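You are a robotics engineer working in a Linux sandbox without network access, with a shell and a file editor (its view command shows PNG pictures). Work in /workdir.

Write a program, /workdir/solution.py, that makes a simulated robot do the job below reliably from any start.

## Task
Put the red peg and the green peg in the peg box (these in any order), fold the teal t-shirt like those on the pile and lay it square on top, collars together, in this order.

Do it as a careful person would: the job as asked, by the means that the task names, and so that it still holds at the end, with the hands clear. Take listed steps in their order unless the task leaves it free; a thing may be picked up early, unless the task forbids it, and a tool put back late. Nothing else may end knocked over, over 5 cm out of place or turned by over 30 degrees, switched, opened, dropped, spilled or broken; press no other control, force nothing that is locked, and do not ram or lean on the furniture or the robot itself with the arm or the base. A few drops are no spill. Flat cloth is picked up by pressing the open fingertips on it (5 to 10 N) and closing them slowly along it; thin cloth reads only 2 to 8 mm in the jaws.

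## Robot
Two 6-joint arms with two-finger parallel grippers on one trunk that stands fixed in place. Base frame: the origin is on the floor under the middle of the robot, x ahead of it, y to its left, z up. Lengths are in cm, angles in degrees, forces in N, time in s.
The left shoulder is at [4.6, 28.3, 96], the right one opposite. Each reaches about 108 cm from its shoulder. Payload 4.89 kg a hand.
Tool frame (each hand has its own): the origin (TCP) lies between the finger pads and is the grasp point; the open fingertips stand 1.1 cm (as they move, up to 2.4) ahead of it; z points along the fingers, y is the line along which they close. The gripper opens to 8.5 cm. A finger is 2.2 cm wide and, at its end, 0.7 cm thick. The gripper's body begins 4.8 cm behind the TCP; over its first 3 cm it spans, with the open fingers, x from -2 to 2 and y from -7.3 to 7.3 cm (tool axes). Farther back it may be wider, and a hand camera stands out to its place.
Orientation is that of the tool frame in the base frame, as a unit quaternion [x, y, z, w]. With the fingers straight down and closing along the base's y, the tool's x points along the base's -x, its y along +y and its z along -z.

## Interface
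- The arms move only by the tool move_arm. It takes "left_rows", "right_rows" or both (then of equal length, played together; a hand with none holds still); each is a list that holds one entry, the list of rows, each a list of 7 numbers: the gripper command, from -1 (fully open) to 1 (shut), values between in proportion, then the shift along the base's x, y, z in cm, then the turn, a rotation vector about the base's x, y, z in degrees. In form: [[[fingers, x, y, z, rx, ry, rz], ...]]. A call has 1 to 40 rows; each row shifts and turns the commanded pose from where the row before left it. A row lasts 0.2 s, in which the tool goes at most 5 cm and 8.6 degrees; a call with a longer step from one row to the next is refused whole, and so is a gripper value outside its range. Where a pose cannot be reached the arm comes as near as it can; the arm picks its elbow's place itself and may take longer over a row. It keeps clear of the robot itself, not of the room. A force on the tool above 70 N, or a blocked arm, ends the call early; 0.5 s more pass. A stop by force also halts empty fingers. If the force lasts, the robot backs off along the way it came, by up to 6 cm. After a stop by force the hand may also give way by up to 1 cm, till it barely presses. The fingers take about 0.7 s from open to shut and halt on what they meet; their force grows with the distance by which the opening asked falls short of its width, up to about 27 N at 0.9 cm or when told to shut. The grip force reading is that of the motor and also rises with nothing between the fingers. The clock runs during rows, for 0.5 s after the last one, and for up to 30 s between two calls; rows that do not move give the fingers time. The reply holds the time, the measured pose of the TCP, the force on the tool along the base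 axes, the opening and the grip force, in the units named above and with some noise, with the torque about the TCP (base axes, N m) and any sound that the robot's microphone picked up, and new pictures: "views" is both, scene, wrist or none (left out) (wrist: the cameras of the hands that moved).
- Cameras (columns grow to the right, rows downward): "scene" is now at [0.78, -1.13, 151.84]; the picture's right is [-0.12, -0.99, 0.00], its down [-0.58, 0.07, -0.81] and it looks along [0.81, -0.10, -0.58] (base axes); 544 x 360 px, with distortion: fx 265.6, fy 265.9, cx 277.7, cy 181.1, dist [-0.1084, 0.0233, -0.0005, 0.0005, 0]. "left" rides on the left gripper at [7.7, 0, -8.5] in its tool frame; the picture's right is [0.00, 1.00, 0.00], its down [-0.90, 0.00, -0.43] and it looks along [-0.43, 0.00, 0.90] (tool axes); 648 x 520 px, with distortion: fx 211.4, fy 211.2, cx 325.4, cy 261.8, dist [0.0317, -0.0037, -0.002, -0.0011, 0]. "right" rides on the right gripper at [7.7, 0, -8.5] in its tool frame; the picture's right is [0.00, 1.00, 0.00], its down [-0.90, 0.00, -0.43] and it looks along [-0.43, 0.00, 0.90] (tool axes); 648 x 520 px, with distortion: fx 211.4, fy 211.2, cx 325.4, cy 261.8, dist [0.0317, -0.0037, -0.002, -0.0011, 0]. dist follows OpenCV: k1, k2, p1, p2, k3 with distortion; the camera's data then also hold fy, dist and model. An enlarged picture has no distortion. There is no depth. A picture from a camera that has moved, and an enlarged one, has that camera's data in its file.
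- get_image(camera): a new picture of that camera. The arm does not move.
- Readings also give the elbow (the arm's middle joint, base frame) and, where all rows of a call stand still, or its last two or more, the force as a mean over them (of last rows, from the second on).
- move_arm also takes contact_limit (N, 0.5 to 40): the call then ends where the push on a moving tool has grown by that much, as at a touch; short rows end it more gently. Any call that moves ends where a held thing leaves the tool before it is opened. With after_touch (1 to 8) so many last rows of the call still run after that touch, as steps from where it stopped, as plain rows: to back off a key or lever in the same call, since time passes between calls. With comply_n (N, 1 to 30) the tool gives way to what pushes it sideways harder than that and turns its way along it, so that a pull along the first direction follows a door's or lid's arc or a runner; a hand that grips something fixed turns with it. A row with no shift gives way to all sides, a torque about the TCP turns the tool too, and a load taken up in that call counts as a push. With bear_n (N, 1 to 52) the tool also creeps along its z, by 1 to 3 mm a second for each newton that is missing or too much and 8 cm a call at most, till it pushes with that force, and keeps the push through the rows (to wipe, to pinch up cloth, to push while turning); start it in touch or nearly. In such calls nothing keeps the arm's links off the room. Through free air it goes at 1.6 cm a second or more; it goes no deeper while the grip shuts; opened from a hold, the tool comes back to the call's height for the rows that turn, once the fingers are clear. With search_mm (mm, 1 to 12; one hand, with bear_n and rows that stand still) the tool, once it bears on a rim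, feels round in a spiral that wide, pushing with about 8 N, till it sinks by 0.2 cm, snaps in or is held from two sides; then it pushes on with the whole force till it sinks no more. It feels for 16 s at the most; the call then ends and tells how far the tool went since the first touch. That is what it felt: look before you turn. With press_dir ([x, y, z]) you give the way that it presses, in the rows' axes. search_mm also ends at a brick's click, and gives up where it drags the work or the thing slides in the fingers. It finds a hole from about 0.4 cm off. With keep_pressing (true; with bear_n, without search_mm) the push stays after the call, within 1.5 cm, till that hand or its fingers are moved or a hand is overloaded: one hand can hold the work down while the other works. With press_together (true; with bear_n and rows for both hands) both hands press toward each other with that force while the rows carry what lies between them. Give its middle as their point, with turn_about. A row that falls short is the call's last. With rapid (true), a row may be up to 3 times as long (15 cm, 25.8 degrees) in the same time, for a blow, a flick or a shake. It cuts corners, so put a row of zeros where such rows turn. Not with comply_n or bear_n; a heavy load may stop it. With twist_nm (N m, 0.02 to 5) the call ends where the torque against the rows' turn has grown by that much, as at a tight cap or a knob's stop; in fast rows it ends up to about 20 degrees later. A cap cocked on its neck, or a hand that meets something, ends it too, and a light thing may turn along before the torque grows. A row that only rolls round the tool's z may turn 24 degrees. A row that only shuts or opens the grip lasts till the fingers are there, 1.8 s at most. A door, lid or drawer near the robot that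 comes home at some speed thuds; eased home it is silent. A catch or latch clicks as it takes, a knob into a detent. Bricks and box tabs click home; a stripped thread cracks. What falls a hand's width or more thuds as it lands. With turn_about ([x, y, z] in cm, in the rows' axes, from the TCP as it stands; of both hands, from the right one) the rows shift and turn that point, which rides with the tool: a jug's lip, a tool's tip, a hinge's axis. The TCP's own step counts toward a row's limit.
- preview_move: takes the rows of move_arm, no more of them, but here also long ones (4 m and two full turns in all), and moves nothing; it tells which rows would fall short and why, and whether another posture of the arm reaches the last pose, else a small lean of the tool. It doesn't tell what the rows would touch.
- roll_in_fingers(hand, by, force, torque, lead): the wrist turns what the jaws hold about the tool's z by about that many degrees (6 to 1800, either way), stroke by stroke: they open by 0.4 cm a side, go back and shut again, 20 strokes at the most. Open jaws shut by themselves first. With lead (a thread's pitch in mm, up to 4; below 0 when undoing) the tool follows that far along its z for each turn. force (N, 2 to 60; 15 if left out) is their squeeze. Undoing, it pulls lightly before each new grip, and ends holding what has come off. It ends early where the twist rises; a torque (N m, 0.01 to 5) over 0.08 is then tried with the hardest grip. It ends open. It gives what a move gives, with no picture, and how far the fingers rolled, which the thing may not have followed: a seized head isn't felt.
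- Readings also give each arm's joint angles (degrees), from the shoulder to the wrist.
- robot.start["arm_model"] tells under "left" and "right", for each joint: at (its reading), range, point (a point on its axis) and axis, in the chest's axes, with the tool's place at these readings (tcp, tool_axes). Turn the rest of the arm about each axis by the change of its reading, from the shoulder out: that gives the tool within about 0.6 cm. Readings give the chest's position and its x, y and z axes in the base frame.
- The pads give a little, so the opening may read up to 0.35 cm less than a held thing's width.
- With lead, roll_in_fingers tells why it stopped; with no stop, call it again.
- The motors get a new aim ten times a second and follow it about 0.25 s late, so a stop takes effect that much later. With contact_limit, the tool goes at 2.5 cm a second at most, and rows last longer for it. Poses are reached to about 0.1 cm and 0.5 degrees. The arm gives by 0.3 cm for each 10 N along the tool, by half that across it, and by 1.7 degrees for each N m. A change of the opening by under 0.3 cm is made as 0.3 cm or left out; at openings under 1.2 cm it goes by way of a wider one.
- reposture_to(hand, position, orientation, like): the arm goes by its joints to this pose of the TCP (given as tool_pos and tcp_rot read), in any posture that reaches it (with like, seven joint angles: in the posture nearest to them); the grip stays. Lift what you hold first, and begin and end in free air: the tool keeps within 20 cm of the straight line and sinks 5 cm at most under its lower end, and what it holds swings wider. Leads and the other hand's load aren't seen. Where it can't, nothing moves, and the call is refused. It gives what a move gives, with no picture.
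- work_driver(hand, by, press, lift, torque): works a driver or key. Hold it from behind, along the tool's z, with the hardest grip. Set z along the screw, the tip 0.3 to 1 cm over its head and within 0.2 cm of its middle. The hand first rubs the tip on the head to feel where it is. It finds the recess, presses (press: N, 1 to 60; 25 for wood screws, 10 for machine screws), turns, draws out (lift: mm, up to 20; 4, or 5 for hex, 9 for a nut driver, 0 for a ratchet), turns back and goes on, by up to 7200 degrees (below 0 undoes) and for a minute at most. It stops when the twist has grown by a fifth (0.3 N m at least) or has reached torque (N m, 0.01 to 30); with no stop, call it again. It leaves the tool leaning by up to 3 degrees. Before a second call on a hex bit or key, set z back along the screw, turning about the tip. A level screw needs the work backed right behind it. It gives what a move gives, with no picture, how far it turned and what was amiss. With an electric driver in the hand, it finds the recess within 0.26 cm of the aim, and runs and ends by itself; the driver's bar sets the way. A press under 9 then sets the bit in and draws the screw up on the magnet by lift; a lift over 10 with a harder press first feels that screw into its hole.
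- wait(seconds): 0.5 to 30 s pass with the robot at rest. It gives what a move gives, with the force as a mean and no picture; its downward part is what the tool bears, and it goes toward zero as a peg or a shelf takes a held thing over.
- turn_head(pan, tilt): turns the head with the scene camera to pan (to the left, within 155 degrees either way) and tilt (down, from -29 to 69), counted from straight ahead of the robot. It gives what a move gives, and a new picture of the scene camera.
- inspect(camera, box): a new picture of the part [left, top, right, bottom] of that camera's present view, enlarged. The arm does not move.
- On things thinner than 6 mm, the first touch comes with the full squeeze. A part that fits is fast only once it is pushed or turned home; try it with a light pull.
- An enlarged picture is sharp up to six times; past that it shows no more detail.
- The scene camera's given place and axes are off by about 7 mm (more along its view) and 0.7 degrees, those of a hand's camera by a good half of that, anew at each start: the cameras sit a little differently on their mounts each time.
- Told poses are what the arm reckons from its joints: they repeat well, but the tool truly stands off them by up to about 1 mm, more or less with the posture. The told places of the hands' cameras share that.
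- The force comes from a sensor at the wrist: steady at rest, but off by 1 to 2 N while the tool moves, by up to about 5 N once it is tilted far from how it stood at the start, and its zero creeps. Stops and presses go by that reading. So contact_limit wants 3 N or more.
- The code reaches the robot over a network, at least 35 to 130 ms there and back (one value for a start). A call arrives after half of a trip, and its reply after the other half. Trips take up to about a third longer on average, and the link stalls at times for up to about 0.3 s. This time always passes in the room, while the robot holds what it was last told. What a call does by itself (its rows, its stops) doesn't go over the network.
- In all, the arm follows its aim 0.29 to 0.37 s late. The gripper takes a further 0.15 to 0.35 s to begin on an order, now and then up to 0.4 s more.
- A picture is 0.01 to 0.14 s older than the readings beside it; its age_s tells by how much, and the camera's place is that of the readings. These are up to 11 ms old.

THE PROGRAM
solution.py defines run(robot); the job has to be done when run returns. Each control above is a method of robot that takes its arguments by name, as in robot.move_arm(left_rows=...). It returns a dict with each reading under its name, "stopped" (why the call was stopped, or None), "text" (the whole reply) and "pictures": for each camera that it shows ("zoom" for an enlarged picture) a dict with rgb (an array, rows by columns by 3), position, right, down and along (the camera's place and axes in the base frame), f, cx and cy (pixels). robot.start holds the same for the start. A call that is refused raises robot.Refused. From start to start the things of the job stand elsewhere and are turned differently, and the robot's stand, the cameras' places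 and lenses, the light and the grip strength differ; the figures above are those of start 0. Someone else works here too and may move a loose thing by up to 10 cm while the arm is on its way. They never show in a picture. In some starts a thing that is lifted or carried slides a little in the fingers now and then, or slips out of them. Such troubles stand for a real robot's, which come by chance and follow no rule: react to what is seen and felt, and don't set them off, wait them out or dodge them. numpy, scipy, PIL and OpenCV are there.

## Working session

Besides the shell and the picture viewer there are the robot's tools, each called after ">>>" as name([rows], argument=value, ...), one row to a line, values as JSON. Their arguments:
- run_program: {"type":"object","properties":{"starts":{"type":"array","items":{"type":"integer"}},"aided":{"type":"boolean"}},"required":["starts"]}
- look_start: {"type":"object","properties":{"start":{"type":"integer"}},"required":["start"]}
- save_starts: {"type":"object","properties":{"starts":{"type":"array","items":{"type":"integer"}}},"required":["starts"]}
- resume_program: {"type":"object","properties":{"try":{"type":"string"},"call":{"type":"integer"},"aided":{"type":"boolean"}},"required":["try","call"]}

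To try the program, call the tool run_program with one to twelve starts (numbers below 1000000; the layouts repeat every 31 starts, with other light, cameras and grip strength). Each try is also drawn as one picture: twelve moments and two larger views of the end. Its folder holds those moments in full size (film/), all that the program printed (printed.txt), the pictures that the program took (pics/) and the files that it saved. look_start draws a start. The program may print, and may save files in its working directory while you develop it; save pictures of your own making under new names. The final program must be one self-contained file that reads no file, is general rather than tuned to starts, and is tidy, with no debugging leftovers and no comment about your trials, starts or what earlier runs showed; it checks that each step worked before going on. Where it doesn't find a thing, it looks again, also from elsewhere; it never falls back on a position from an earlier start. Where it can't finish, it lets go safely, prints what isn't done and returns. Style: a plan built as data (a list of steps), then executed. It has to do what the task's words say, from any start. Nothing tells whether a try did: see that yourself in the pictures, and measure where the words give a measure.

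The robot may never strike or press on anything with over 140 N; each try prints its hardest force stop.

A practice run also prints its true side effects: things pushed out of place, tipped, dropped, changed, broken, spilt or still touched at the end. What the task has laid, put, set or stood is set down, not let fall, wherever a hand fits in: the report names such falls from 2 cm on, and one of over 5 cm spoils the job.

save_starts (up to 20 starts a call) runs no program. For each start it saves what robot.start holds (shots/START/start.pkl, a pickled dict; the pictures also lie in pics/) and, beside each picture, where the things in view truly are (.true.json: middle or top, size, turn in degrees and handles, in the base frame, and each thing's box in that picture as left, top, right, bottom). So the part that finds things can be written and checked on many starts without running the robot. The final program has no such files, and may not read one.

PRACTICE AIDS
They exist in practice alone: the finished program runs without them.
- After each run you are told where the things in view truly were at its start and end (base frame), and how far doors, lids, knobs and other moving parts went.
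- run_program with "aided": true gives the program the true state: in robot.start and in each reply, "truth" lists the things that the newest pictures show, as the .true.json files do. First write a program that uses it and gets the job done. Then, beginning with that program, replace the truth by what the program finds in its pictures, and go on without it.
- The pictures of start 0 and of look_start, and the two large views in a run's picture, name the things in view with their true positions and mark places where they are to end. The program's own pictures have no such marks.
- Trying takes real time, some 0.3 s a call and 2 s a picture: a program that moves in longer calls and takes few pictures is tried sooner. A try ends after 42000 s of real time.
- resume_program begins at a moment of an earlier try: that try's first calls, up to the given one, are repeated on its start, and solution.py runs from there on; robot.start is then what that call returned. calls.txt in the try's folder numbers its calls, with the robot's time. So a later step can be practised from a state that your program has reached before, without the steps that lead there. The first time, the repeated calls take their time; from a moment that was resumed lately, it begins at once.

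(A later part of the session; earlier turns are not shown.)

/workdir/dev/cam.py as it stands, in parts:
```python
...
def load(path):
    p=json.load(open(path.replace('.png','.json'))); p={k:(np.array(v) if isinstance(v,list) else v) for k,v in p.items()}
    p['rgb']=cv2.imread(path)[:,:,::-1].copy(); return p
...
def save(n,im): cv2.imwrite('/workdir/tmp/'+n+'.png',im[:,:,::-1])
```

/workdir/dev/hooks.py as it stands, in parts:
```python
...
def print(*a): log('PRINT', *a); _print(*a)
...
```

```bash
cd /workdir; for s in 217 218 219 213 200 204; do echo "== $s"; sed -n '/STEP spread/,$p' runs/021_start$s/log.txt | grep "PRINT\|loose_end (\|loose_end L\|take_corner.pinch\|   fit\|see_hem" | cut -c1-130 | head -70; done
```

```text
== 217
   loose_end LooseEnd(hand='left', bearing=90, passed_on=False)
77 take_corner.pinch n7 t115.0 r610 l[90.0,-0.8,78.0] F[-0.0,-0.0,-0.0] o0.23  
85 take_corner.pinch n7 t137.2 r1436 r[80.5,-2.0,78.2] F[-0.0,1.0,0.0] o0.36  
93 PIC 093_see_hem right t0.0 [[85.6,-1.0,74.2],[111.5,-14.3,74.2],[94.3,-20.8,75.0],[107.1,27.1,76.3]] [91.5,7.2,74.2] 78.6 
   fit (F([88.8,-5.8],-161),0.72)
PRINT spread the shirt: the shirt does not lie flat
   loose_end LooseEnd(hand='right', bearing=-55, passed_on=True)
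101 take_corner.pinch n7 t172.3 r2679 r[104.4,-19.8,78.0] F[-0.0,1.0,-1.0] o0.32  
109 take_corner.pinch n7 t193.1 r3583 l[87.2,17.9,78.0] F[-0.0,-0.0,-0.0] o0.40  
116 take_corner.pinch n7 t214.8 r4547 r[85.2,16.8,78.3] F[-0.0,2.0,-0.0] o0.43  
124 PIC 124_see_hem right t0.0 [[83.5,8.2,75.0],[107.4,21.5,76.6],[88.6,15.4,75.5],[107.6,-20.0,74.9]] [100.8,-7.9,75.0] 77.9 
   fit (F([92.2,21.9],147),0.56)
PRINT spread the shirt: the shirt does not lie flat
   loose_end LooseEnd(hand='right', bearing=-55, passed_on=True)
132 take_corner.pinch n7 t245.9 r5308 r[104.8,-18.8,78.0] F[-0.0,1.0,-1.0] o0.23  
140 take_corner.pinch n7 t272.2 r5855 l[85.4,13.9,78.0] F[0.0,-0.0,-0.0] o0.29  
147 take_corner.pinch n7 t288.8 r6243 r[82.1,0.6,78.1] F[0.0,0.0,1.0] o0.32  
155 PIC 155_see_hem right t0.0 [[86.3,0.1,74.6],[108.2,-17.9,74.1],[83.2,-12.5,75.1],[106.3,27.2,77.5]] [88.7,15.3,74.2] 78.7 
   fit (F([84.0,3.9],176),0.67)
161 take_corner.pinch n7 t314.6 r6963 r[84.0,-12.8,77.9] F[0.0,0.0,0.0] o0.23  
169 PIC 169_see_hem right t0.0 [[77.6,24.8,74.2],[74.1,-10.8,74.8],[106.8,-17.6,77.1],[106.4,27.2,77.5]] [100.2,5.5,74.6] 78.4 
   fit (F([75.4,7.3],174),0.22)
PRINT spread the shirt: forced pass-on
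   loose_end LooseEnd(hand='right', bearing=-55, passed_on=True)
177 take_corner.pinch n7 t351.4 r8865 r[104.0,-15.7,78.0] F[-0.0,1.0,-0.0] o0.52  
186 take_corner.pinch n7 t378.0 r9724 l[84.3,16.7,78.2] F[0.0,-0.0,-0.0] o0.68  
193 take_corner.pinch n7 t399.2 r10354 r[73.7,7.3,78.0] F[-0.0,0.0,0.0] o0.23  
201 PIC 201_see_hem right t0.0 [[108.2,-16.7,77.1],[93.2,-0.9,74.1],[108.2,25.7,78.7],[78.2,-5.6,75.1]] [88.4,20.2,74.2] 78.7 
   fit (F([82.1,10.4],162),0.73)
207 take_corner.pinch n7 t425.2 r11261 r[79.1,-6.1,77.9] F[0.0,1.0,0.0] o0.23  
215 PIC 215_see_hem right t0.0 [[73.8,-10.1,74.2],[75.6,25.7,74.6],[108.1,25.7,78.7],[105.7,-16.0,75.8]] [100.0,9.2,74.6] 78.7 
   fit (F([74.2,8.2],176),0.25)
PRINT spread the shirt: the shirt lies face down
== 218
   loose_end LooseEnd(hand='right', bearing=-135, passed_on=False)
77 take_corner.pinch n7 t113.2 r649 r[83.2,-20.3,78.1] F[0.0,-0.0,-1.0] o0.29  
85 take_corner.pinch n7 t135.4 r1499 l[83.3,2.5,78.1] F[0.0,-0.0,0.0] o0.35  
96 take_corner.pinch n7 t159.4 r2422 r[87.0,4.6,77.9] F[0.0,-0.0,0.0] o0.32  
104 PIC 104_see_hem right t0.0 [[82.9,-5.3,74.2],[107.0,-15.8,76.9],[104.2,-7.9,76.1],[94.7,30.3,76.5]] [109.4,18.8,74.2] 78.8 
   fit (F([91.0,9.1],149),0.51)
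PRINT spread the shirt: the shirt does not lie flat
   loose_end LooseEnd(hand='right', bearing=-55, passed_on=True)
111 take_corner.pinch n7 t191.2 r3533 r[104.1,-18.2,78.1] F[0.0,-1.0,-1.0] o0.24  
121 take_corner.pinch n7 t219.1 r4561 l[83.9,16.0,78.4] F[-0.0,-0.0,-0.0] o0.40  
129 take_corner.pinch n7 t236.8 r4946 r[84.7,5.2,77.9] F[1.0,0.0,0.0] o0.19  
137 PIC 137_see_hem right t0.0 [[87.6,20.5,75.6],[105.7,29.8,74.9],[86.6,-2.3,74.8],[91.0,-14.5,74.1]] [109.7,-16.4,74.2] 77.9 
   fit (F([93.3,4.2],-154),0.85)
PRINT spread the shirt: the shirt does not lie flat
   loose_end LooseEnd(hand='right', bearing=-55, passed_on=True)
145 take_corner.pinch n7 t268.2 r5699 r[104.1,-18.3,78.0] F[0.0,-0.0,-1.0] o0.00  
146 take_corner.pinch n4 t269.9 r5724 r[104.2,-18.1,77.0] F[1.0,-1.0,-1.0] o4.72  
153 take_corner.pinch n8 t286.2 r5886 r[103.7,-18.3,78.0] F[1.0,-0.0,-1.0] o0.29  
161 take_corner.pinch n7 t312.2 r6524 l[82.8,16.1,78.1] F[-0.0,0.0,0.0] o0.45  
168 take_corner.pinch n7 t328.5 r6979 r[83.4,13.5,78.2] F[1.0,-0.0,-1.0] o0.24  
176 PIC 176_see_hem right t0.0 [[77.3,17.3,74.2],[87.2,-15.1,74.5],[102.4,-8.6,75.4],[100.9,32.0,74.1]] [100.1,16.1,75.0] 78.3 
   fit (F([81.4,0.4],-162),0.35)
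PRINT spread the shirt: the shirt lies face down
   loose_end LooseEnd(hand='right', bearing=-55, passed_on=True)
183 take_corner.pinch n7 t357.4 r8328 r[101.5,-9.8,78.0] F[1.0,-0.0,-1.0] o0.29  
191 take_corner.pinch n7 t382.3 r9207 l[85.3,18.3,78.1] F[-0.0,-0.0,-0.0] o0.35  
198 take_corner.pinch n7 t403.6 r9845 r[84.9,-0.2,78.0] F[1.0,-0.0,-0.0] o0.35  
206 PIC 206_see_hem right t0.0 [[110.0,-13.3,77.3],[90.1,-3.5,75.4],[106.9,29.9,75.8],[76.6,-12.3,75.0]] [83.4,15.6,74.2] 79.3 
   fit (F([78.4,3.9],171),0.74)
212 take_corner.pinch n7 t427.3 r10538 r[77.5,-13.2,77.9] F[1.0,1.0,-0.0] o0.24  
220 PIC 220_see_hem right t0.0 [[74.0,-14.9,74.9],[73.6,20.3,75.1],[107.0,29.9,75.7],[106.9,-16.2,78.6]] [100.0,3.2,74.6] 78.7 
   fit (F([73.3,2.4],-179),0.23)
PRINT spread the shirt: the shirt lies face down
== 219
   loose_end LooseEnd(hand='left', bearing=90, passed_on=False)
63 take_corner.pinch n7 t81.8 r427 l[81.0,39.4,78.1] F[1.0,0.0,-0.0] o0.24  
72 take_corner.pinch n7 t99.8 r946 r[70.1,6.0,77.9] F[-0.0,0.0,0.0] o0.24  
80 PIC 080_see_hem right t0.0 [[60.9,25.9,74.7],[62.5,-9.4,75.2],[99.8,-13.8,76.7],[97.5,34.1,75.9]] [87.9,9.2,74.2] 77.2 
   fit (F([60.9,8.1],-177),0.28)
PRINT spread the shirt: forced pass-on
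   loose_end LooseEnd(hand='right', bearing=-55, passed_on=True)
86 take_corner.pinch n7 t126.0 r1775 r[98.2,-7.8,78.3] F[-2.0,0.0,-2.0] o0.32  
96 take_corner.pinch n7 t148.8 r2563 l[73.4,22.0,78.3] F[0.0,-0.0,-1.0] o0.35  
103 take_corner.pinch n7 t164.7 r3295 r[77.0,19.6,78.2] F[-1.0,-0.0,-1.0] o0.24  
111 PIC 111_see_hem right t0.0 [[76.3,-8.2,74.2],[69.9,24.0,75.2],[93.8,34.9,76.5],[86.6,0.1,76.1]] [87.1,21.7,75.3] 78.3 
   fit (F([72.3,7.7],-169),0.23)
PRINT spread the shirt: the shirt lies face down
   loose_end LooseEnd(hand='right', bearing=-55, passed_on=True)
117 take_corner.pinch n7 t191.8 r4406 r[87.0,-5.7,78.0] F[-1.0,1.0,-1.0] o0.38  
125 take_corner.pinch n7 t216.9 r5003 l[75.3,23.9,78.1] F[0.0,0.0,-1.0] o0.38  
133 take_corner.pinch n7 t239.6 r5685 r[75.3,14.4,78.0] F[-1.0,0.0,-1.0] o0.35  
141 PIC 141_see_hem right t0.0 [[89.2,40.7,75.2],[79.0,11.2,74.5],[98.1,-11.4,76.2],[77.6,28.7,74.7]] [83.9,2.6,74.2] 78.1 
   fit (F([78.1,12.2],-171),0.71)
PRINT spread the shirt: the shirt does not lie flat
   loose_end LooseEnd(hand='right', bearing=-55, passed_on=True)
147 take_corner.pinch n7 t274.3 r6479 r[100.2,-8.4,78.3] F[-2.0,0.0,-2.0] o0.28  
155 take_corner.pinch n7 t294.8 r6945 l[71.0,22.2,78.1] F[-0.0,1.0,0.0] o0.45  
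164 take_corner.pinch n7 t312.3 r8171 r[74.2,9.3,77.9] F[-1.0,-0.0,-1.0] o0.24  
172 PIC 172_see_hem right t0.0 [[96.6,-13.3,76.1],[78.3,3.9,74.4],[97.6,35.1,76.7],[80.0,-9.1,75.0]] [79.0,18.9,74.2] 78.3 
   fit (F([75.9,7.2],-174),0.68)
177 take_corner.pinch n7 t334.6 r9190 r[80.0,-9.3,78.0] F[-1.0,-0.0,-1.0] o0.24  
185 PIC 185_see_hem right t0.0 [[63.3,-7.3,74.5],[64.3,27.0,75.1],[97.6,35.2,76.7],[100.3,-12.2,75.0]] [90.6,10.5,74.6] 77.7 
   fit (F([62.9,10.4],179),0.20)
PRINT spread the shirt: the shirt lies face down
== 213
   loose_end LooseEnd(hand='left', bearing=180, passed_on=False)
65 take_corner.pinch n7 t91.5 r614 l[76.1,7.9,78.3] F[-1.0,-0.0,0.0] o0.36  
72 take_corner.pinch n7 t108.8 r1294 r[76.5,5.1,78.0] F[-1.0,-0.0,-0.0] o0.20  
80 PIC 080_see_hem right t0.0 [[97.5,17.6,75.8],[94.6,11.6,74.3],[103.9,-19.0,77.0],[67.7,9.0,74.3]] [83.4,-14.8,74.2] 78.0 
   fit (F([75.0,-6.2],-153),0.70)
86 take_corner.pinch n7 t139.8 r2572 r[78.9,-11.7,78.0] F[0.0,0.0,-0.0] o0.20  
94 PIC 094_see_hem right t0.0 [[99.7,16.9,78.0],[85.7,18.8,74.2],[76.8,-12.8,74.7],[86.9,-10.6,74.6]] [104.3,-18.5,74.2] 78.5 
   fit (F([83.4,-0.6],179),0.76)
PRINT spread the shirt: the shirt does not lie flat
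   loose_end LooseEnd(hand='left', bearing=135, passed_on=False)
100 take_corner.pinch n7 t174.0 r4152 l[87.2,19.0,78.1] F[-0.0,-0.0,0.0] o0.40  
108 take_corner.pinch n7 t191.5 r4695 r[76.9,0.5,77.9] F[-1.0,-0.0,-1.0] o0.29  
116 PIC 116_see_hem right t0.0 [[81.1,3.9,74.5],[103.1,24.6,74.3],[78.1,9.9,74.8],[107.0,-18.1,77.2]] [91.5,-14.2,74.2] 78.5 
   fit (F([83.6,-5.8],-157),0.72)
PRINT spread the shirt: the shirt does not lie flat
   loose_end LooseEnd(hand='right', bearing=-55, passed_on=True)
123 take_corner.pinch n7 t225.4 r5610 r[104.7,-21.9,78.3] F[-1.0,0.0,0.0] o0.20  
132 take_corner.pinch n7 t247.1 r5939 l[79.7,12.0,78.0] F[-1.0,-0.0,0.0] o0.29  
140 take_corner.pinch n7 t263.9 r6373 r[76.7,-1.9,78.2] F[0.0,1.0,0.0] o0.36  
148 PIC 148_see_hem right t0.0 [[90.1,-10.1,74.2],[105.5,-21.1,76.3],[72.5,-16.2,74.5],[102.6,23.7,75.5]] [80.5,11.1,74.2] 78.3 
   fit (F([74.2,0.4],169),0.74)
154 take_corner.pinch n7 t289.3 r7274 r[73.0,-16.7,77.9] F[-1.0,1.0,-0.0] o0.24  
162 PIC 162_see_hem right t0.0 [[66.8,14.9,74.6],[68.8,-20.4,75.1],[102.4,-20.8,77.9],[102.6,23.7,75.6]] [96.4,-0.1,74.6] 78.4 
   fit (F([67.6,-3.0],-176),0.23)
165 PIC 165_see_hem left t0.0 [[66.8,14.9,74.6],[68.8,-20.4,75.1],[102.4,-20.8,77.9],[103.6,24.1,75.7]] [96.4,-0.1,74.6] 78.4 
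   fit (F([67.7,-2.5],-177),0.19)
   fit (F([60.9,0.6],-0),0.16)
== 200
   loose_end LooseEnd(hand='left', bearing=90, passed_on=False)
78 take_corner.pinch n7 t119.1 r678 l[89.9,-0.9,78.0] F[0.0,-0.0,0.0] o0.24  
86 take_corner.pinch n7 t136.2 r1306 r[82.2,0.9,78.3] F[-0.0,0.0,-0.0] o0.36  
94 PIC 094_see_hem right t0.0 [[74.3,16.2,74.5],[79.1,-18.5,75.1],[108.5,-16.4,78.1],[108.1,26.6,75.3]] [100.8,2.3,74.2] 79.1 
   fit (F([76.1,-1.6],-172),0.26)
97 PIC 097_see_hem left t0.0 [[74.3,16.2,74.5],[79.1,-18.5,75.1],[108.5,-16.4,78.1],[108.4,27.5,74.1]] [100.8,2.3,74.2] 79.1 
   fit (F([76.1,-1.3],-173),0.27)
   fit (F([60.9,3.9],0),0.22)
PRINT turn it face down: forced restart
   loose_end LooseEnd(hand='right', bearing=-45, passed_on=False)
115 take_corner.pinch n7 t193.7 r2937 r[102.8,-13.5,78.1] F[-1.0,-0.0,-0.0] o0.24  
124 take_corner.pinch n7 t213.5 r3867 l[80.4,10.5,77.9] F[0.0,-0.0,-0.0] o0.24  
134 take_corner.pinch n7 t234.8 r4530 r[85.4,-5.5,78.1] F[-0.0,-0.0,0.0] o0.20  
142 PIC 142_see_hem right t0.0 [[84.8,-2.9,74.2],[108.8,-16.1,74.6],[76.7,-11.6,74.7],[107.1,27.5,76.1]] [85.8,15.5,74.2] 77.8 
   fit (F([79.8,4.8],168),0.69)
148 take_corner.pinch n7 t259.1 r5213 r[77.8,-11.9,78.1] F[-0.0,0.0,-0.0] o0.28  
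156 PIC 156_see_hem right t0.0 [[71.2,19.6,74.3],[73.9,-16.0,74.8],[105.7,-17.1,77.5],[107.2,27.5,76.0]] [101.8,4.4,74.6] 78.6 
   fit (F([72.1,1.3],-176),0.31)
159 PIC 159_see_hem left t0.0 [[71.2,19.6,74.3],[73.9,-16.0,74.8],[105.9,-17.0,77.5],[108.5,27.6,75.1]] [101.7,4.6,74.6] 78.6 
   fit (F([72.1,1.8],-176),0.31)
   fit (F([59.0,4.0],0),0.26)
   fit (F([72.0,4.0],1),0.49)
   fit (F([72.2,3.9],0),0.41)
   fit (F([72.2,4.0],0),0.43)
   fit (F([89.9,-55.0],-12),0.67)
   fit (F([74.6,-22.1],-2),0.42)
   fit (F([74.9,-22.0],-2),0.20)
   fit (F([81.6,-52.5],-20),0.19)
   fit (F([89.4,-54.4],-10),0.22)
PRINT Done.
== 204
   loose_end LooseEnd(hand='right', bearing=180, passed_on=False)
54 take_corner.pinch n7 t78.7 r381 r[75.7,-2.3,78.1] F[1.0,-0.0,-0.0] o0.30  
62 take_corner.pinch n7 t95.7 r977 l[79.5,-2.0,78.2] F[1.0,-0.0,0.0] o0.30  
74 take_corner.pinch n7 t120.0 r1898 r[77.9,0.3,77.9] F[0.0,-1.0,-0.0] o0.33  
82 PIC 082_see_hem right t0.0 [[87.4,-14.4,75.1],[99.3,-21.9,74.7],[87.4,8.0,74.3],[93.6,24.1,74.5]] [103.4,22.9,75.3] 78.4 
   fit (F([89.3,9.7],157),0.91)
88 take_corner.pinch n7 t144.3 r2880 r[83.0,-14.4,77.9] F[1.0,0.0,-0.0] o0.22  
96 PIC 096_see_hem right t0.0 [[99.6,-16.7,74.2],[90.7,-17.5,74.2],[80.4,15.5,74.8],[93.1,20.3,75.5]] [102.7,22.3,74.3] 78.7 
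   fit (F([82.5,2.4],165),0.68)
PRINT spread the shirt: the shirt does not lie flat
   loose_end LooseEnd(hand='left', bearing=135, passed_on=False)
103 take_corner.pinch n7 t173.7 r4187 l[81.0,14.6,77.9] F[1.0,0.0,-0.0] o0.30  
111 take_corner.pinch n7 t190.2 r4612 r[79.9,-6.1,77.9] F[0.0,0.0,-0.0] o0.18  
119 PIC 119_see_hem right t0.0 [[103.0,-23.5,74.3],[95.3,-12.9,75.6],[101.7,23.2,75.2],[69.0,-12.7,74.7]] [79.0,14.1,74.2] 77.2 
   fit (F([72.1,3.5],167),0.74)
124 take_corner.pinch n7 t217.3 r5395 r[70.0,-13.1,78.0] F[1.0,0.0,0.0] o0.22  
132 PIC 132_see_hem right t0.0 [[69.6,-20.4,74.7],[66.5,14.3,75.3],[101.7,23.3,75.3],[102.1,-20.9,77.8]] [97.1,1.1,74.6] 77.8 
   fit (F([67.6,-3.0],-175),0.22)
PRINT spread the shirt: the shirt lies face down
   loose_end LooseEnd(hand='right', bearing=-55, passed_on=True)
138 take_corner.pinch n7 t246.4 r6054 r[103.2,-22.0,78.3] F[1.0,1.0,-1.0] o0.18  
146 take_corner.pinch n7 t271.8 r6664 l[77.7,9.8,78.1] F[1.0,0.0,-0.0] o0.41  
153 take_corner.pinch n7 t289.0 r7282 r[78.2,-4.1,78.1] F[0.0,-1.0,0.0] o0.30  
161 PIC 161_see_hem right t0.0 [[86.5,-7.0,74.2],[105.7,-22.5,74.2],[69.8,-12.9,74.5],[101.7,24.5,77.4]] [80.1,13.8,74.2] 77.8 
   fit (F([73.7,3.4],165),0.69)
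167 take_corner.pinch n7 t312.3 r8641 r[70.7,-13.4,78.0] F[1.0,0.0,-0.0] o0.22  
175 PIC 175_see_hem right t0.0 [[67.7,16.6,75.0],[69.1,-18.8,74.9],[103.1,-22.9,77.5],[101.7,24.5,77.3]] [95.3,0.2,74.6] 77.9 
   fit (F([68.0,-1.1],-178),0.27)
```

```bash
cd /workdir/dev; rm -f ../tmp/a.png; python3 tv2.py 021 217,218,219,213,200,204 see_hem "0,1,2,3,4,5,6" -8 52 -36 36 3 7
```

```text
(no output)
```

View /workdir/tmp/a.png

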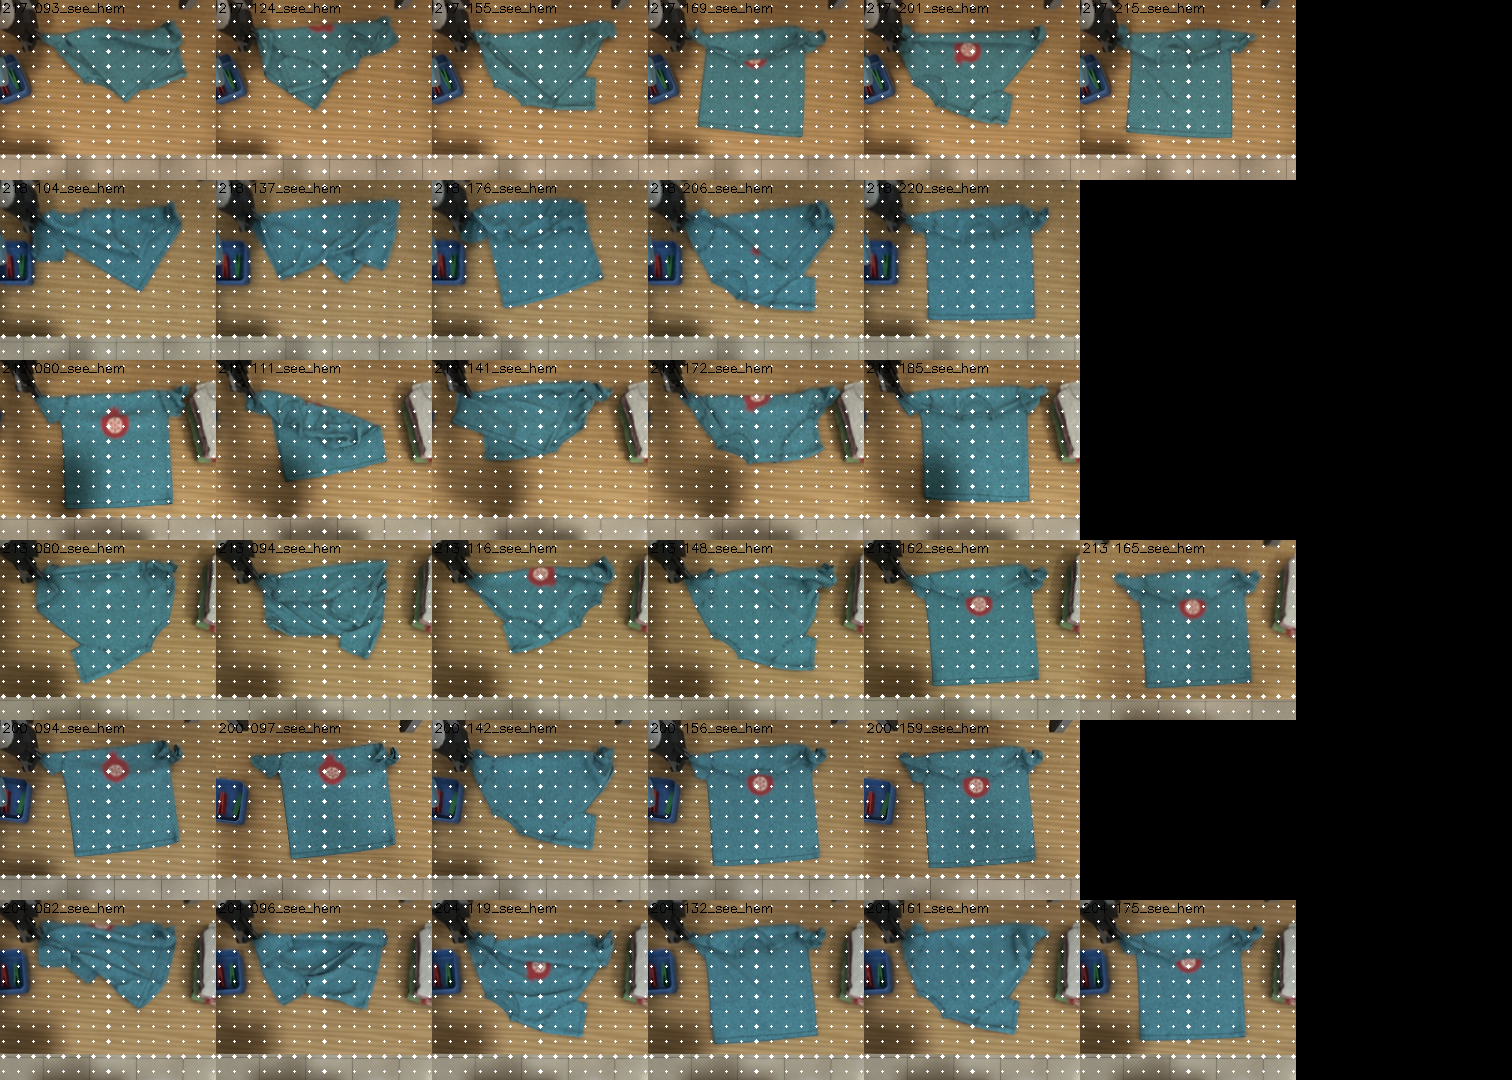

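```bash
cd /workdir; sed -n '/STEP put the green/,/STEP make room/p' runs/021_start200/log.txt | cut -c1-190; cat runs/021_start200/printed.txt | tail -5; ls runs/021_start200 | head -40 | tr '\n' ' '
```

```text
STEP put the green peg in the box call 27
29 PIC 029_find left t0.0
   see box R([92.1,14.7],83,10.9x13.2) err [-0.3,0.1] -0 tilt 0 z 75.7
31 PIC 031_find right t0.0
   see green F([84.6,-39.0],141) err [0.1,-0.2] -1 tilt 0 z 74.8
33 PIC 033_take_peg right t0.0
   see green F([84.7,-39.0],141) err [0.2,-0.2] -1 tilt 0 z 74.8
34 stow_peg.take_peg n1 t44.0 r130 r[85.4,-38.1,80.5] F[0.0,0.0,-0.0] o3.44  
35 stow_peg.take_peg n8 t46.4 r138 r[85.0,-38.7,77.0] F[0.0,0.0,0.0] o3.44  
36 stow_peg.take_peg n3 t48.3 r145 r[85.0,-38.7,77.1] F[0.0,0.0,2.0] o1.44  
37 stow_peg.carry_peg n18 t52.9 r160 r[73.8,-12.6,81.5] F[0.0,0.0,-0.0] o1.44  
38 stow_peg.carry_peg n1 t53.9 r164 r[73.7,-12.6,82.0] F[-0.0,0.0,-0.0] o1.44  
39 stow_peg.carry_peg n11 t57.1 r175 r[73.8,-12.6,77.2] F[-0.0,0.0,1.0] o1.44 stopped in row 11 (right hand): the force on the tool changed by as much as was asked; the commanded 
40 stow_peg.carry_peg n4 t58.7 r181 r[73.8,-12.6,84.8] F[0.0,0.0,-0.0] o2.88  
42 PIC 042_find left t0.0
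   see box R([92.1,14.7],83,10.9x13.2) err [-0.3,0.1] -0 tilt 0 z 75.7
44 PIC 044_find right t0.0
   see green F([73.9,-12.8],90) err [0.1,-0.0] -1 tilt 0 z 74.8
46 PIC 046_take_peg left t0.0
   see green F([73.8,-13.0],90) err [0.0,-0.2] -1 tilt 0 z 74.8
47 stow_peg.take_peg n1 t67.8 r209 l[73.8,-12.6,80.2] F[0.0,-0.0,0.0] o4.67  
48 stow_peg.take_peg n8 t70.2 r215 l[73.9,-12.8,76.5] F[-0.0,0.0,0.0] o4.64  
49 stow_peg.take_peg n3 t72.2 r221 l[73.9,-12.8,77.0] F[-0.0,0.0,0.0] o1.44  
50 stow_peg.carry_peg n13 t75.5 r232 l[93.1,14.8,85.5] F[-0.0,-0.0,-0.0] o1.44  
51 PIC 051_carry_peg left t0.0
   see box R([92.2,14.7],83,11.0x13.0) err [-0.2,0.1] 0 tilt 0 z 75.7
52 stow_peg.carry_peg n1 t76.6 r238 l[91.7,12.7,82.5] F[0.0,0.0,-0.0] o1.44  
53 stow_peg.carry_peg n11 t79.6 r247 l[91.7,12.7,77.5] F[0.0,-1.0,2.0] o1.44  
54 stow_peg.carry_peg n4 t81.8 r253 l[91.8,12.6,85.3] F[0.0,-0.0,-0.0] o2.88  
56 PIC 056_find left t0.0
   see box R([92.1,14.7],83,10.9x13.2) err [-0.3,0.1] -0 tilt 0 z 75.7
58 PIC 058_find left t0.0
   see green F([92.2,11.2],158) err [0.2,-0.1] -1 tilt 90 z 75.1
STEP make room for folding call 58
turn it face down: forced restart
Done.
001_survey.pkl 002_survey.pkl 004_glance.pkl 005_glance.pkl 007_survey.pkl 011_find.pkl 013_find.pkl 015_take_peg.pkl 020_carry_peg.pkl 025_find.pkl 027_find.pkl 029_find.pkl 031_find.pkl 033_take_peg.pkl 042_find.pkl 044_find.pkl 046_take_peg.pkl 051_carry_peg.pkl 056_find.pkl 058_find.pkl 060_find.pkl 062_find.pkl 064_find.pkl 071_find.pkl 073_take_corner.pkl 080_z_hang.pkl 082_take_corner.pkl 088_z_lay_stretched.pkl 090_z_lay_stretched.pkl 092_z_lay_stretched.pkl 094_see_hem.pkl 097_see_hem.pkl 104_z_turn_over.pkl 106_z_turn_over.pkl 109_fit_shirt.pkl 111_take_corner.pkl 117_z_hang.pkl 119_take_corner.pkl 126_z_take_loose_end.pkl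 129_z_hang.pkl 
```

```bash
cd /workdir; sed -n '/STEP turn the corners/,$p' runs/021_start200/log.txt | grep -v "ZOOM\|pinch.press" | cut -c1-210
```

```text
STEP turn the corners of its hem in call 171
   fold_in (1,44.20) edge 17.23
176 fold_in.pinch n8 t318.6 r6459 l[102.3,20.4,78.0] F[-0.0,-0.0,0.0] o0.32  
177 fold_hem_corners.fold_in n12 t321.8 r6540 l[102.1,7.0,77.8] F[-0.0,-1.0,0.0] o4.24  
   fold_in (-1,44.20) edge 17.02
183 fold_in.pinch n8 t333.1 r6715 r[101.7,-12.0,78.1] F[-2.0,0.0,-0.0] o0.24  
184 fold_hem_corners.fold_in n12 t336.3 r6779 r[101.3,0.8,77.8] F[-2.0,-0.0,-0.0] o4.24  
187 PIC 187_fit_shirt left t0.0 [[106.3,3.6,75.6],[109.4,0.0,75.8],[73.9,-14.2,76.0],[73.8,23.3,75.5]] [65.7,4.2,70.6] 77.7 
STEP slide it fully onto the table call 187
189 slide_on.press n4 t344.6 r6852 l[90.4,11.0,77.1] F[-0.0,-1.0,6.0] o3.16 r[90.0,-3.0,77.1] F[-2.0,-0.0,6.0] o3.20  
190 slide_on n8 t346.9 r6917 l[100.6,11.1,77.1] F[-2.0,-1.0,5.0] o3.16 r[100.2,-3.0,77.1] F[-4.0,-0.0,6.0] o3.20  
193 PIC 193_fit_shirt left t0.0 [[115.9,3.9,75.4],[118.8,0.1,75.7],[83.9,-13.9,76.0],[83.6,22.3,75.5]] [73.3,4.0,74.2] 77.5 
   fit (F([72.0,4.0],1),0.49)
   widths [(5, 13.3, 13.6), (12, 20.7, 20.3), (19, 17.4, 16.6), (25, 12.1, 11.9), (32, 10.2, 10.5), (44, 8.1, 10.4)]
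STEP turn its sleeves in call 193
   fold_in (1,17.00,3.37) edge 18.42
198 fold_in.pinch n8 t360.4 r7597 l[88.8,21.7,78.0] F[1.0,0.0,-0.0] o0.40  
199 fold_sleeves.fold_in n13 t363.8 r7868 l[87.4,2.4,77.5] F[1.0,0.0,-0.0] o4.20  
   fold_in (-1,17.00,2.62) edge 17.59
204 fold_in.pinch n8 t374.1 r8211 r[89.3,-12.5,78.1] F[-0.0,0.0,0.0] o0.44  
205 fold_sleeves.fold_in n12 t377.3 r8310 r[87.5,4.3,77.6] F[-1.0,-1.0,0.0] o4.24  
208 PIC 208_fit_shirt left t0.0 [[116.1,3.8,75.2],[118.8,0.2,75.7],[82.1,2.2,76.9],[82.2,10.5,75.7]] [73.5,3.8,74.2] 77.5 
   fit (F([72.2,3.9],0),0.41)
   widths [(5, 9.1, 9.1), (12, 9.3, 9.4), (19, 9.6, 9.7), (25, 10.1, 9.7), (32, 10.3, 10.5), (44, 8.5, 10.0)]
STEP fold it in half call 208
210 PIC 210_fit_shirt left t0.0 [[116.1,3.8,75.2],[118.8,0.2,75.7],[82.1,2.2,76.9],[82.2,10.5,75.7]] [73.5,3.8,74.2] 77.5 
   fit (F([72.2,4.0],0),0.43)
   widths [(5, 9.1, 9.2), (12, 9.3, 9.4), (19, 9.6, 9.7), (25, 10.1, 9.7), (32, 10.3, 10.4), (44, 8.6, 9.9)]
213 fold_half.pinch n8 t390.5 r8666 l[74.5,11.9,78.4] F[0.0,0.0,-0.0] o0.28 r[74.5,-4.0,78.4] F[-0.0,-0.0,-0.0] o0.20  
214 fold_half n13 t393.9 r8865 l[58.7,12.2,94.5] F[0.0,-0.0,-0.0] o0.28 r[58.7,-4.3,94.5] F[-0.0,0.0,0.0] o0.20  
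216 PIC 216_lying_cloth left t0.0 [[91.0,3.7,75.2],[93.8,0.1,75.7],[62.6,1.9,86.9],[63.1,9.9,87.1]] [57.5,4.6,92.2] 93.5 
217 fold_half.lay_collar n11 t397.1 r8972 l[90.5,12.3,79.1] F[-1.0,-0.0,1.0] o0.28 r[90.5,-4.4,79.0] F[-1.0,-0.0,1.0] o0.20  
219 lay_collar.release n5 t399.0 r9049 l[93.0,12.1,78.0] F[-0.0,-0.0,1.0] o7.04 r[92.9,-4.1,78.1] F[-1.0,-1.0,1.0] o7.04  
220 lay_collar.release n3 t400.3 r9091 l[96.9,12.1,77.6] F[-1.0,-0.0,0.0] o7.04 r[96.8,-4.2,77.6] F[-1.0,-1.0,1.0] o7.04  
222 PIC 222_measure_packet left t0.0 [[91.6,3.7,74.7],[94.4,0.2,75.3],[81.5,-2.7,74.9],[78.6,13.6,75.1]] [93.2,4.1,76.3] 78.4 [[72.6,-6.4,75.9],[95.1,-5.3,74.6],[93.7,12.1,76.0],[72.6,14.6,76.0]]
   packet (R([83.5,3.9],-2,22.9x20.1),0.68)
STEP bring the pile within reach call 222
224 PIC 224_find right t0.0 [[91.6,3.7,74.7],[94.4,0.2,75.3],[81.5,-2.7,74.9],[78.6,13.6,75.1]] [93.2,4.1,76.3] 78.4 
   see pile R([90.0,-55.1],-12,23.0x21.4) err [-0.2,-0.1] -2 tilt 0 z 79.2
226 PIC 226_track_pile right t0.0 [[91.6,3.7,74.7],[94.4,0.2,75.3],[81.5,-2.7,74.9],[78.6,13.6,75.1]] [93.2,4.1,76.3] 78.4 
   fit (F([89.9,-55.0],-12),0.67)
   track R([89.9,-55.0],-12,23.0x21.4) err [-0.3,0.0] -2 tilt 0 z 79.2
   drag (R([89.9,-55.0],-12,23.0x21.4),F([74.3,-20.9],0),6.20)
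228 drag.touch n15 t411.8 r9161 r[89.8,-55.0,81.7] F[-1.0,0.0,-0.0] o8.04 stopped in row 7 (right hand): the force on the tool changed by as much as was asked; the commanded  
   touch 80.27
229 slide_pile.drag n27 t418.0 r9218 r[74.2,-21.0,81.2] F[0.0,-4.0,5.0] o8.08  
231 PIC 231_track_pile right t0.0 [[91.6,3.7,74.7],[94.4,0.2,75.3],[81.5,-2.7,74.9],[78.6,13.6,75.1]] [93.2,4.1,76.3] 78.4 
   fit (F([74.6,-22.1],-2),0.42)
   track R([74.6,-22.1],-2,23.0x21.4) err [-0.4,-0.2] -2 tilt 0 z 79.2
STEP lay the shirt on the pile call 231
233 PIC 233_measure_packet left t0.0 [[91.6,3.7,74.7],[94.4,0.2,75.3],[81.5,-2.7,74.9],[78.6,13.6,75.1]] [93.2,4.1,76.3] 78.4 [[72.6,-6.4,75.9],[95.1,-5.3,74.6],[93.7,12.1,76.0],[72.6,14.6,76.0]]
   packet (R([83.4,3.9],-2,23.0x20.0),0.71)
236 stack.pinch n10 t430.3 r9459 l[90.1,10.9,78.6] F[0.0,-0.0,0.0] o0.44 r[89.6,-3.8,78.5] F[-1.0,-1.0,0.0] o0.68  
237 stack n6 t432.2 r9534 l[83.0,11.4,85.5] F[-0.0,-0.0,0.0] o0.44 r[82.6,-3.8,85.4] F[-0.0,0.0,0.0] o0.68  
239 PIC 239_lying_cloth left t0.0 [[85.6,4.9,83.7],[84.6,-1.3,83.2],[81.4,-2.5,75.1],[78.7,13.7,75.0]] [83.1,4.1,86.2] 87.4 
240 PIC 240_lying_cloth right t0.0 [[85.6,4.9,83.7],[84.6,-1.3,83.2],[81.4,-2.5,75.1],[78.7,13.7,75.0]] [83.1,4.1,86.1] 87.4 
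   layer_left False
241 stack n15 t436.4 r9727 l[61.7,-13.0,104.2] F[-1.0,-1.0,0.0] o0.44 r[61.0,-28.4,104.5] F[-0.0,1.0,0.0] o0.68  
243 stack n16 t440.5 r9953 l[82.5,-13.7,84.4] F[-2.0,-1.0,1.0] o0.44 r[82.0,-29.2,84.8] F[-2.0,1.0,1.0] o0.68  
245 stack.release n5 t442.4 r10020 l[84.4,-14.2,84.3] F[-1.0,0.0,1.0] o5.48 r[83.7,-29.3,84.5] F[-1.0,-0.0,0.0] o5.52  
247 stack.release n3 t443.9 r10068 l[87.5,-14.2,85.8] F[-1.0,0.0,1.0] o5.48 r[86.9,-29.4,86.2] F[-1.0,-0.0,0.0] o5.52  
STEP set it square call 248
250 PIC 250_measure_packet right t0.0 [[85.0,-21.8,81.3],[85.9,-26.3,80.8],[72.9,-28.4,81.1],[70.5,-12.3,81.6]] [85.6,-21.5,81.4] 84.1 [[85.1,-31.2,83.0],[85.2,-12.9,82.0],[64.5,-11.7,83.0],[64.7,-32.6,82.8]]
   packet (R([75.1,-22.3],-0,23.4x20.4),0.68)
STEP push the pile back call 250
252 PIC 252_track_pile right t0.0 [[85.0,-21.8,81.3],[85.9,-26.3,80.8],[72.9,-28.4,81.1],[70.5,-12.3,81.6]] [85.6,-21.5,81.4] 84.1 
   fit (F([74.9,-22.0],-2),0.20)
   track R([74.9,-22.0],-2,23.0x21.4) err [-0.1,-0.1] -2 tilt 0 z 79.2
254 restore_pile n30 t458.4 r10310 r[84.5,-37.3,76.6] F[-0.0,-0.0,1.0] o7.52  
256 PIC 256_track_pile right t0.0 [[91.6,-55.2,81.3],[91.2,-59.8,80.8],[78.1,-58.1,81.1],[80.6,-41.9,81.5]] [92.3,-55.2,81.4] 84.0 
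   fit (F([81.6,-52.5],-20),0.19)
   track R([81.6,-52.5],-20,23.0x21.4) err [-0.5,-0.1] -3 tilt 0 z 79.2
258 restore_pile n12 t467.1 r10388 r[73.3,-51.2,76.5] F[-1.0,-0.0,0.0] o7.52  
260 PIC 260_track_pile right t0.0 [[99.4,-55.6,81.3],[99.7,-60.3,80.8],[86.5,-60.5,81.1],[86.5,-44.2,81.5]] [100.1,-55.5,81.4] 84.0 
   fit (F([89.4,-54.4],-10),0.22)
   track R([89.4,-54.4],-10,23.0x21.4) err [-0.2,-0.1] -2 tilt 0 z 79.2
STEP put the box back call 260
262 PIC 262_find left t0.0 [[99.4,-55.6,81.3],[99.7,-60.3,80.8],[86.5,-60.5,81.1],[86.5,-44.2,81.5]] [100.1,-55.5,81.4] 84.0 
   see box R([92.1,36.5],82,10.9x13.0) err [-0.2,0.2] -1 tilt 0 z 75.7
264 restore_box.move_box n8 t477.0 r10419 l[86.0,37.2,78.6] F[0.0,-0.0,0.0] o3.44  
265 restore_box.move_box n3 t478.9 r10427 l[86.1,37.3,78.8] F[1.0,-0.0,0.0] o0.28  
266 restore_box.move_box n12 t482.1 r10442 l[86.0,15.4,78.9] F[1.0,0.0,-1.0] o0.28  
267 restore_box.move_box n2 t483.2 r10447 l[86.0,15.5,78.8] F[0.0,0.0,-0.0] o3.00  
269 PIC 269_find left t0.0 [[99.4,-55.6,81.3],[99.7,-60.3,80.8],[86.5,-60.5,81.1],[86.5,-44.2,81.5]] [100.1,-55.5,81.4] 84.0 
   see box R([92.0,14.7],83,10.9x13.2) err [-0.3,0.1] -0 tilt 0 z 75.7
STEP take the hands clear call 269
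PRINT Done.
```

```bash
cd /workdir/dev; rm -f ../tmp/a.png; python3 - <<'E'
import pickle,numpy as np,cv2
from PIL import Image
ims=[]
for f in ('046_take_peg','051_carry_peg','058_find'):
    p=pickle.load(open(f'../runs/021_start200/{f}.pkl','rb')); im=p['rgb'][130:400,190:460]; ims.append(cv2.resize(im,None,fx=2,fy=2,interpolation=cv2.INTER_CUBIC))
    print(f,[(t['name'],t['centre'],t.get('tilt'),t.get('yaw')) for t in p['truth'] if 'peg' in t['name'] and 'centre' in t])
Image.fromarray(np.hstack(ims)).save('../tmp/a.png')
E
grep -h "carry_peg n4\|carry_peg n11" ../runs/02[01]_*/log.txt | cut -c1-100 | head -60 | awk '{print $3,$4,$6,$7,$8}' | paste - - | head -30
```

```text
046_take_peg [('red peg', [92.3, 16.6, 75.2], 0, -7.0), ('green peg', [73.8, -12.8, 74.8], 0, 91.0), ('peg box', [92.4, 14.6, 75.7], 0, -97.0)]
051_carry_peg [('red peg', [92.3, 16.6, 75.2], 0, -7.0), ('green peg', [93.0, 14.8, 83.4], 3, 173.0), ('peg box', [92.4, 14.6, 75.7], 0, -97.0)]
058_find [('red peg', [92.3, 16.6, 75.2], 0, -7.0), ('green peg', [92.0, 11.3, 75.1], 90, 159.0), ('peg box', [92.4, 14.6, 75.7], 0, -97.0)]
n11 t30.1 l[69.2,43.5,77.2] F[-0.0,0.0,1.0] o1.40	n4 t31.6 l[69.2,43.5,85.2] F[-0.0,0.0,-0.0] o2.89
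n4 t53.3 l[70.7,39.8,85.2] F[-0.0,-0.0,-1.0] o2.89	n11 t29.0 l[88.7,33.9,77.2] F[-0.0,-1.0,1.0] o1.43
n4 t30.5 l[88.8,34.0,85.0] F[-1.0,-1.0,-0.0] o2.88	n4 t53.9 l[88.1,30.0,85.2] F[-0.0,0.0,-1.0] o2.88
n4 t32.4 l[75.7,41.2,85.2] F[0.0,0.0,-1.0] o2.89	n11 t55.0 l[76.6,37.0,77.9] F[0.0,1.0,1.0] o1.44
n4 t56.6 l[76.6,37.0,85.4] F[0.0,0.0,-1.0] o2.89	n11 t33.4 l[72.5,50.3,77.3] F[-0.0,-0.0,-0.0] o1.43
n4 t34.9 l[72.5,50.3,85.1] F[0.0,0.0,-1.0] o2.89	n11 t56.4 l[74.7,46.9,77.2] F[0.0,-0.0,0.0] o1.39
n4 t57.8 l[74.6,47.0,85.1] F[0.0,-0.0,-0.0] o2.89	n4 t34.9 l[82.6,56.9,85.1] F[0.0,-0.0,-1.0] o2.89
n11 t56.7 l[82.8,52.9,77.2] F[-0.0,0.0,0.0] o1.40	n4 t58.2 l[82.8,52.8,85.2] F[0.0,1.0,-0.0] o2.89
n11 t31.3 l[90.9,20.5,77.2] F[-1.0,0.0,-0.0] o1.43	n4 t32.8 l[90.9,20.5,85.2] F[-1.0,0.0,-0.0] o2.89
n4 t56.0 r[73.8,-13.5,84.7] F[0.0,0.0,-0.0] o2.89	n4 t78.4 l[91.1,16.6,85.1] F[-0.0,0.0,-0.0] o2.89
n11 t31.8 l[92.3,16.7,77.4] F[0.0,-0.0,-0.0] o1.44	n4 t33.4 l[92.3,16.7,85.3] F[0.0,-0.0,-1.0] o2.88
n11 t57.1 r[73.8,-12.6,77.2] F[-0.0,0.0,1.0] o1.44	n4 t58.7 r[73.8,-12.6,84.8] F[0.0,0.0,-0.0] o2.88
n11 t79.6 l[91.7,12.7,77.5] F[0.0,-1.0,2.0] o1.44	n4 t81.8 l[91.8,12.6,85.3] F[0.0,-0.0,-0.0] o2.88
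n4 t34.0 l[89.1,34.9,85.2] F[0.0,0.0,-1.0] o2.89	n4 t59.6 l[89.2,30.7,85.3] F[0.0,0.0,1.0] o2.89
n11 t33.6 l[72.7,50.5,77.3] F[0.0,0.0,-0.0] o1.44	n4 t35.1 l[72.7,50.5,85.2] F[0.0,-0.0,-0.0] o2.88
n4 t59.3 l[74.8,47.2,85.2] F[1.0,-0.0,-1.0] o2.95	n4 t35.0 l[91.2,26.2,85.2] F[0.0,-0.0,-1.0] o2.92
n11 t56.8 r[73.8,-12.4,77.1] F[0.0,0.0,1.0] o1.44	n4 t58.3 r[73.7,-12.5,84.8] F[-0.0,0.0,0.0] o2.92
n11 t79.3 l[92.8,22.5,77.2] F[0.0,-0.0,0.0] o1.44	n4 t80.9 l[92.8,22.5,85.2] F[0.0,0.0,-0.0] o2.92
n11 t32.5 l[91.2,20.6,77.2] F[-1.0,-0.0,1.0] o1.41	n4 t34.0 l[91.1,20.7,85.2] F[-1.0,-0.0,0.0] o2.88
n4 t56.7 r[73.9,-14.0,84.8] F[1.0,0.0,-1.0] o2.88	n11 t76.8 l[91.2,16.5,77.2] F[-1.0,-0.0,0.0] o1.44
n4 t78.3 l[91.3,16.5,85.1] F[-1.0,0.0,-0.0] o2.91	n11 t30.4 l[88.9,55.5,77.2] F[-0.0,0.0,1.0] o1.40
n4 t31.9 l[88.8,55.5,85.2] F[-0.0,-0.0,-1.0] o2.87	n11 t53.5 l[88.0,51.6,77.6] F[0.0,0.0,2.0] o1.44
n4 t55.0 l[88.0,51.7,85.2] F[-1.0,0.0,-0.0] o2.87	
```

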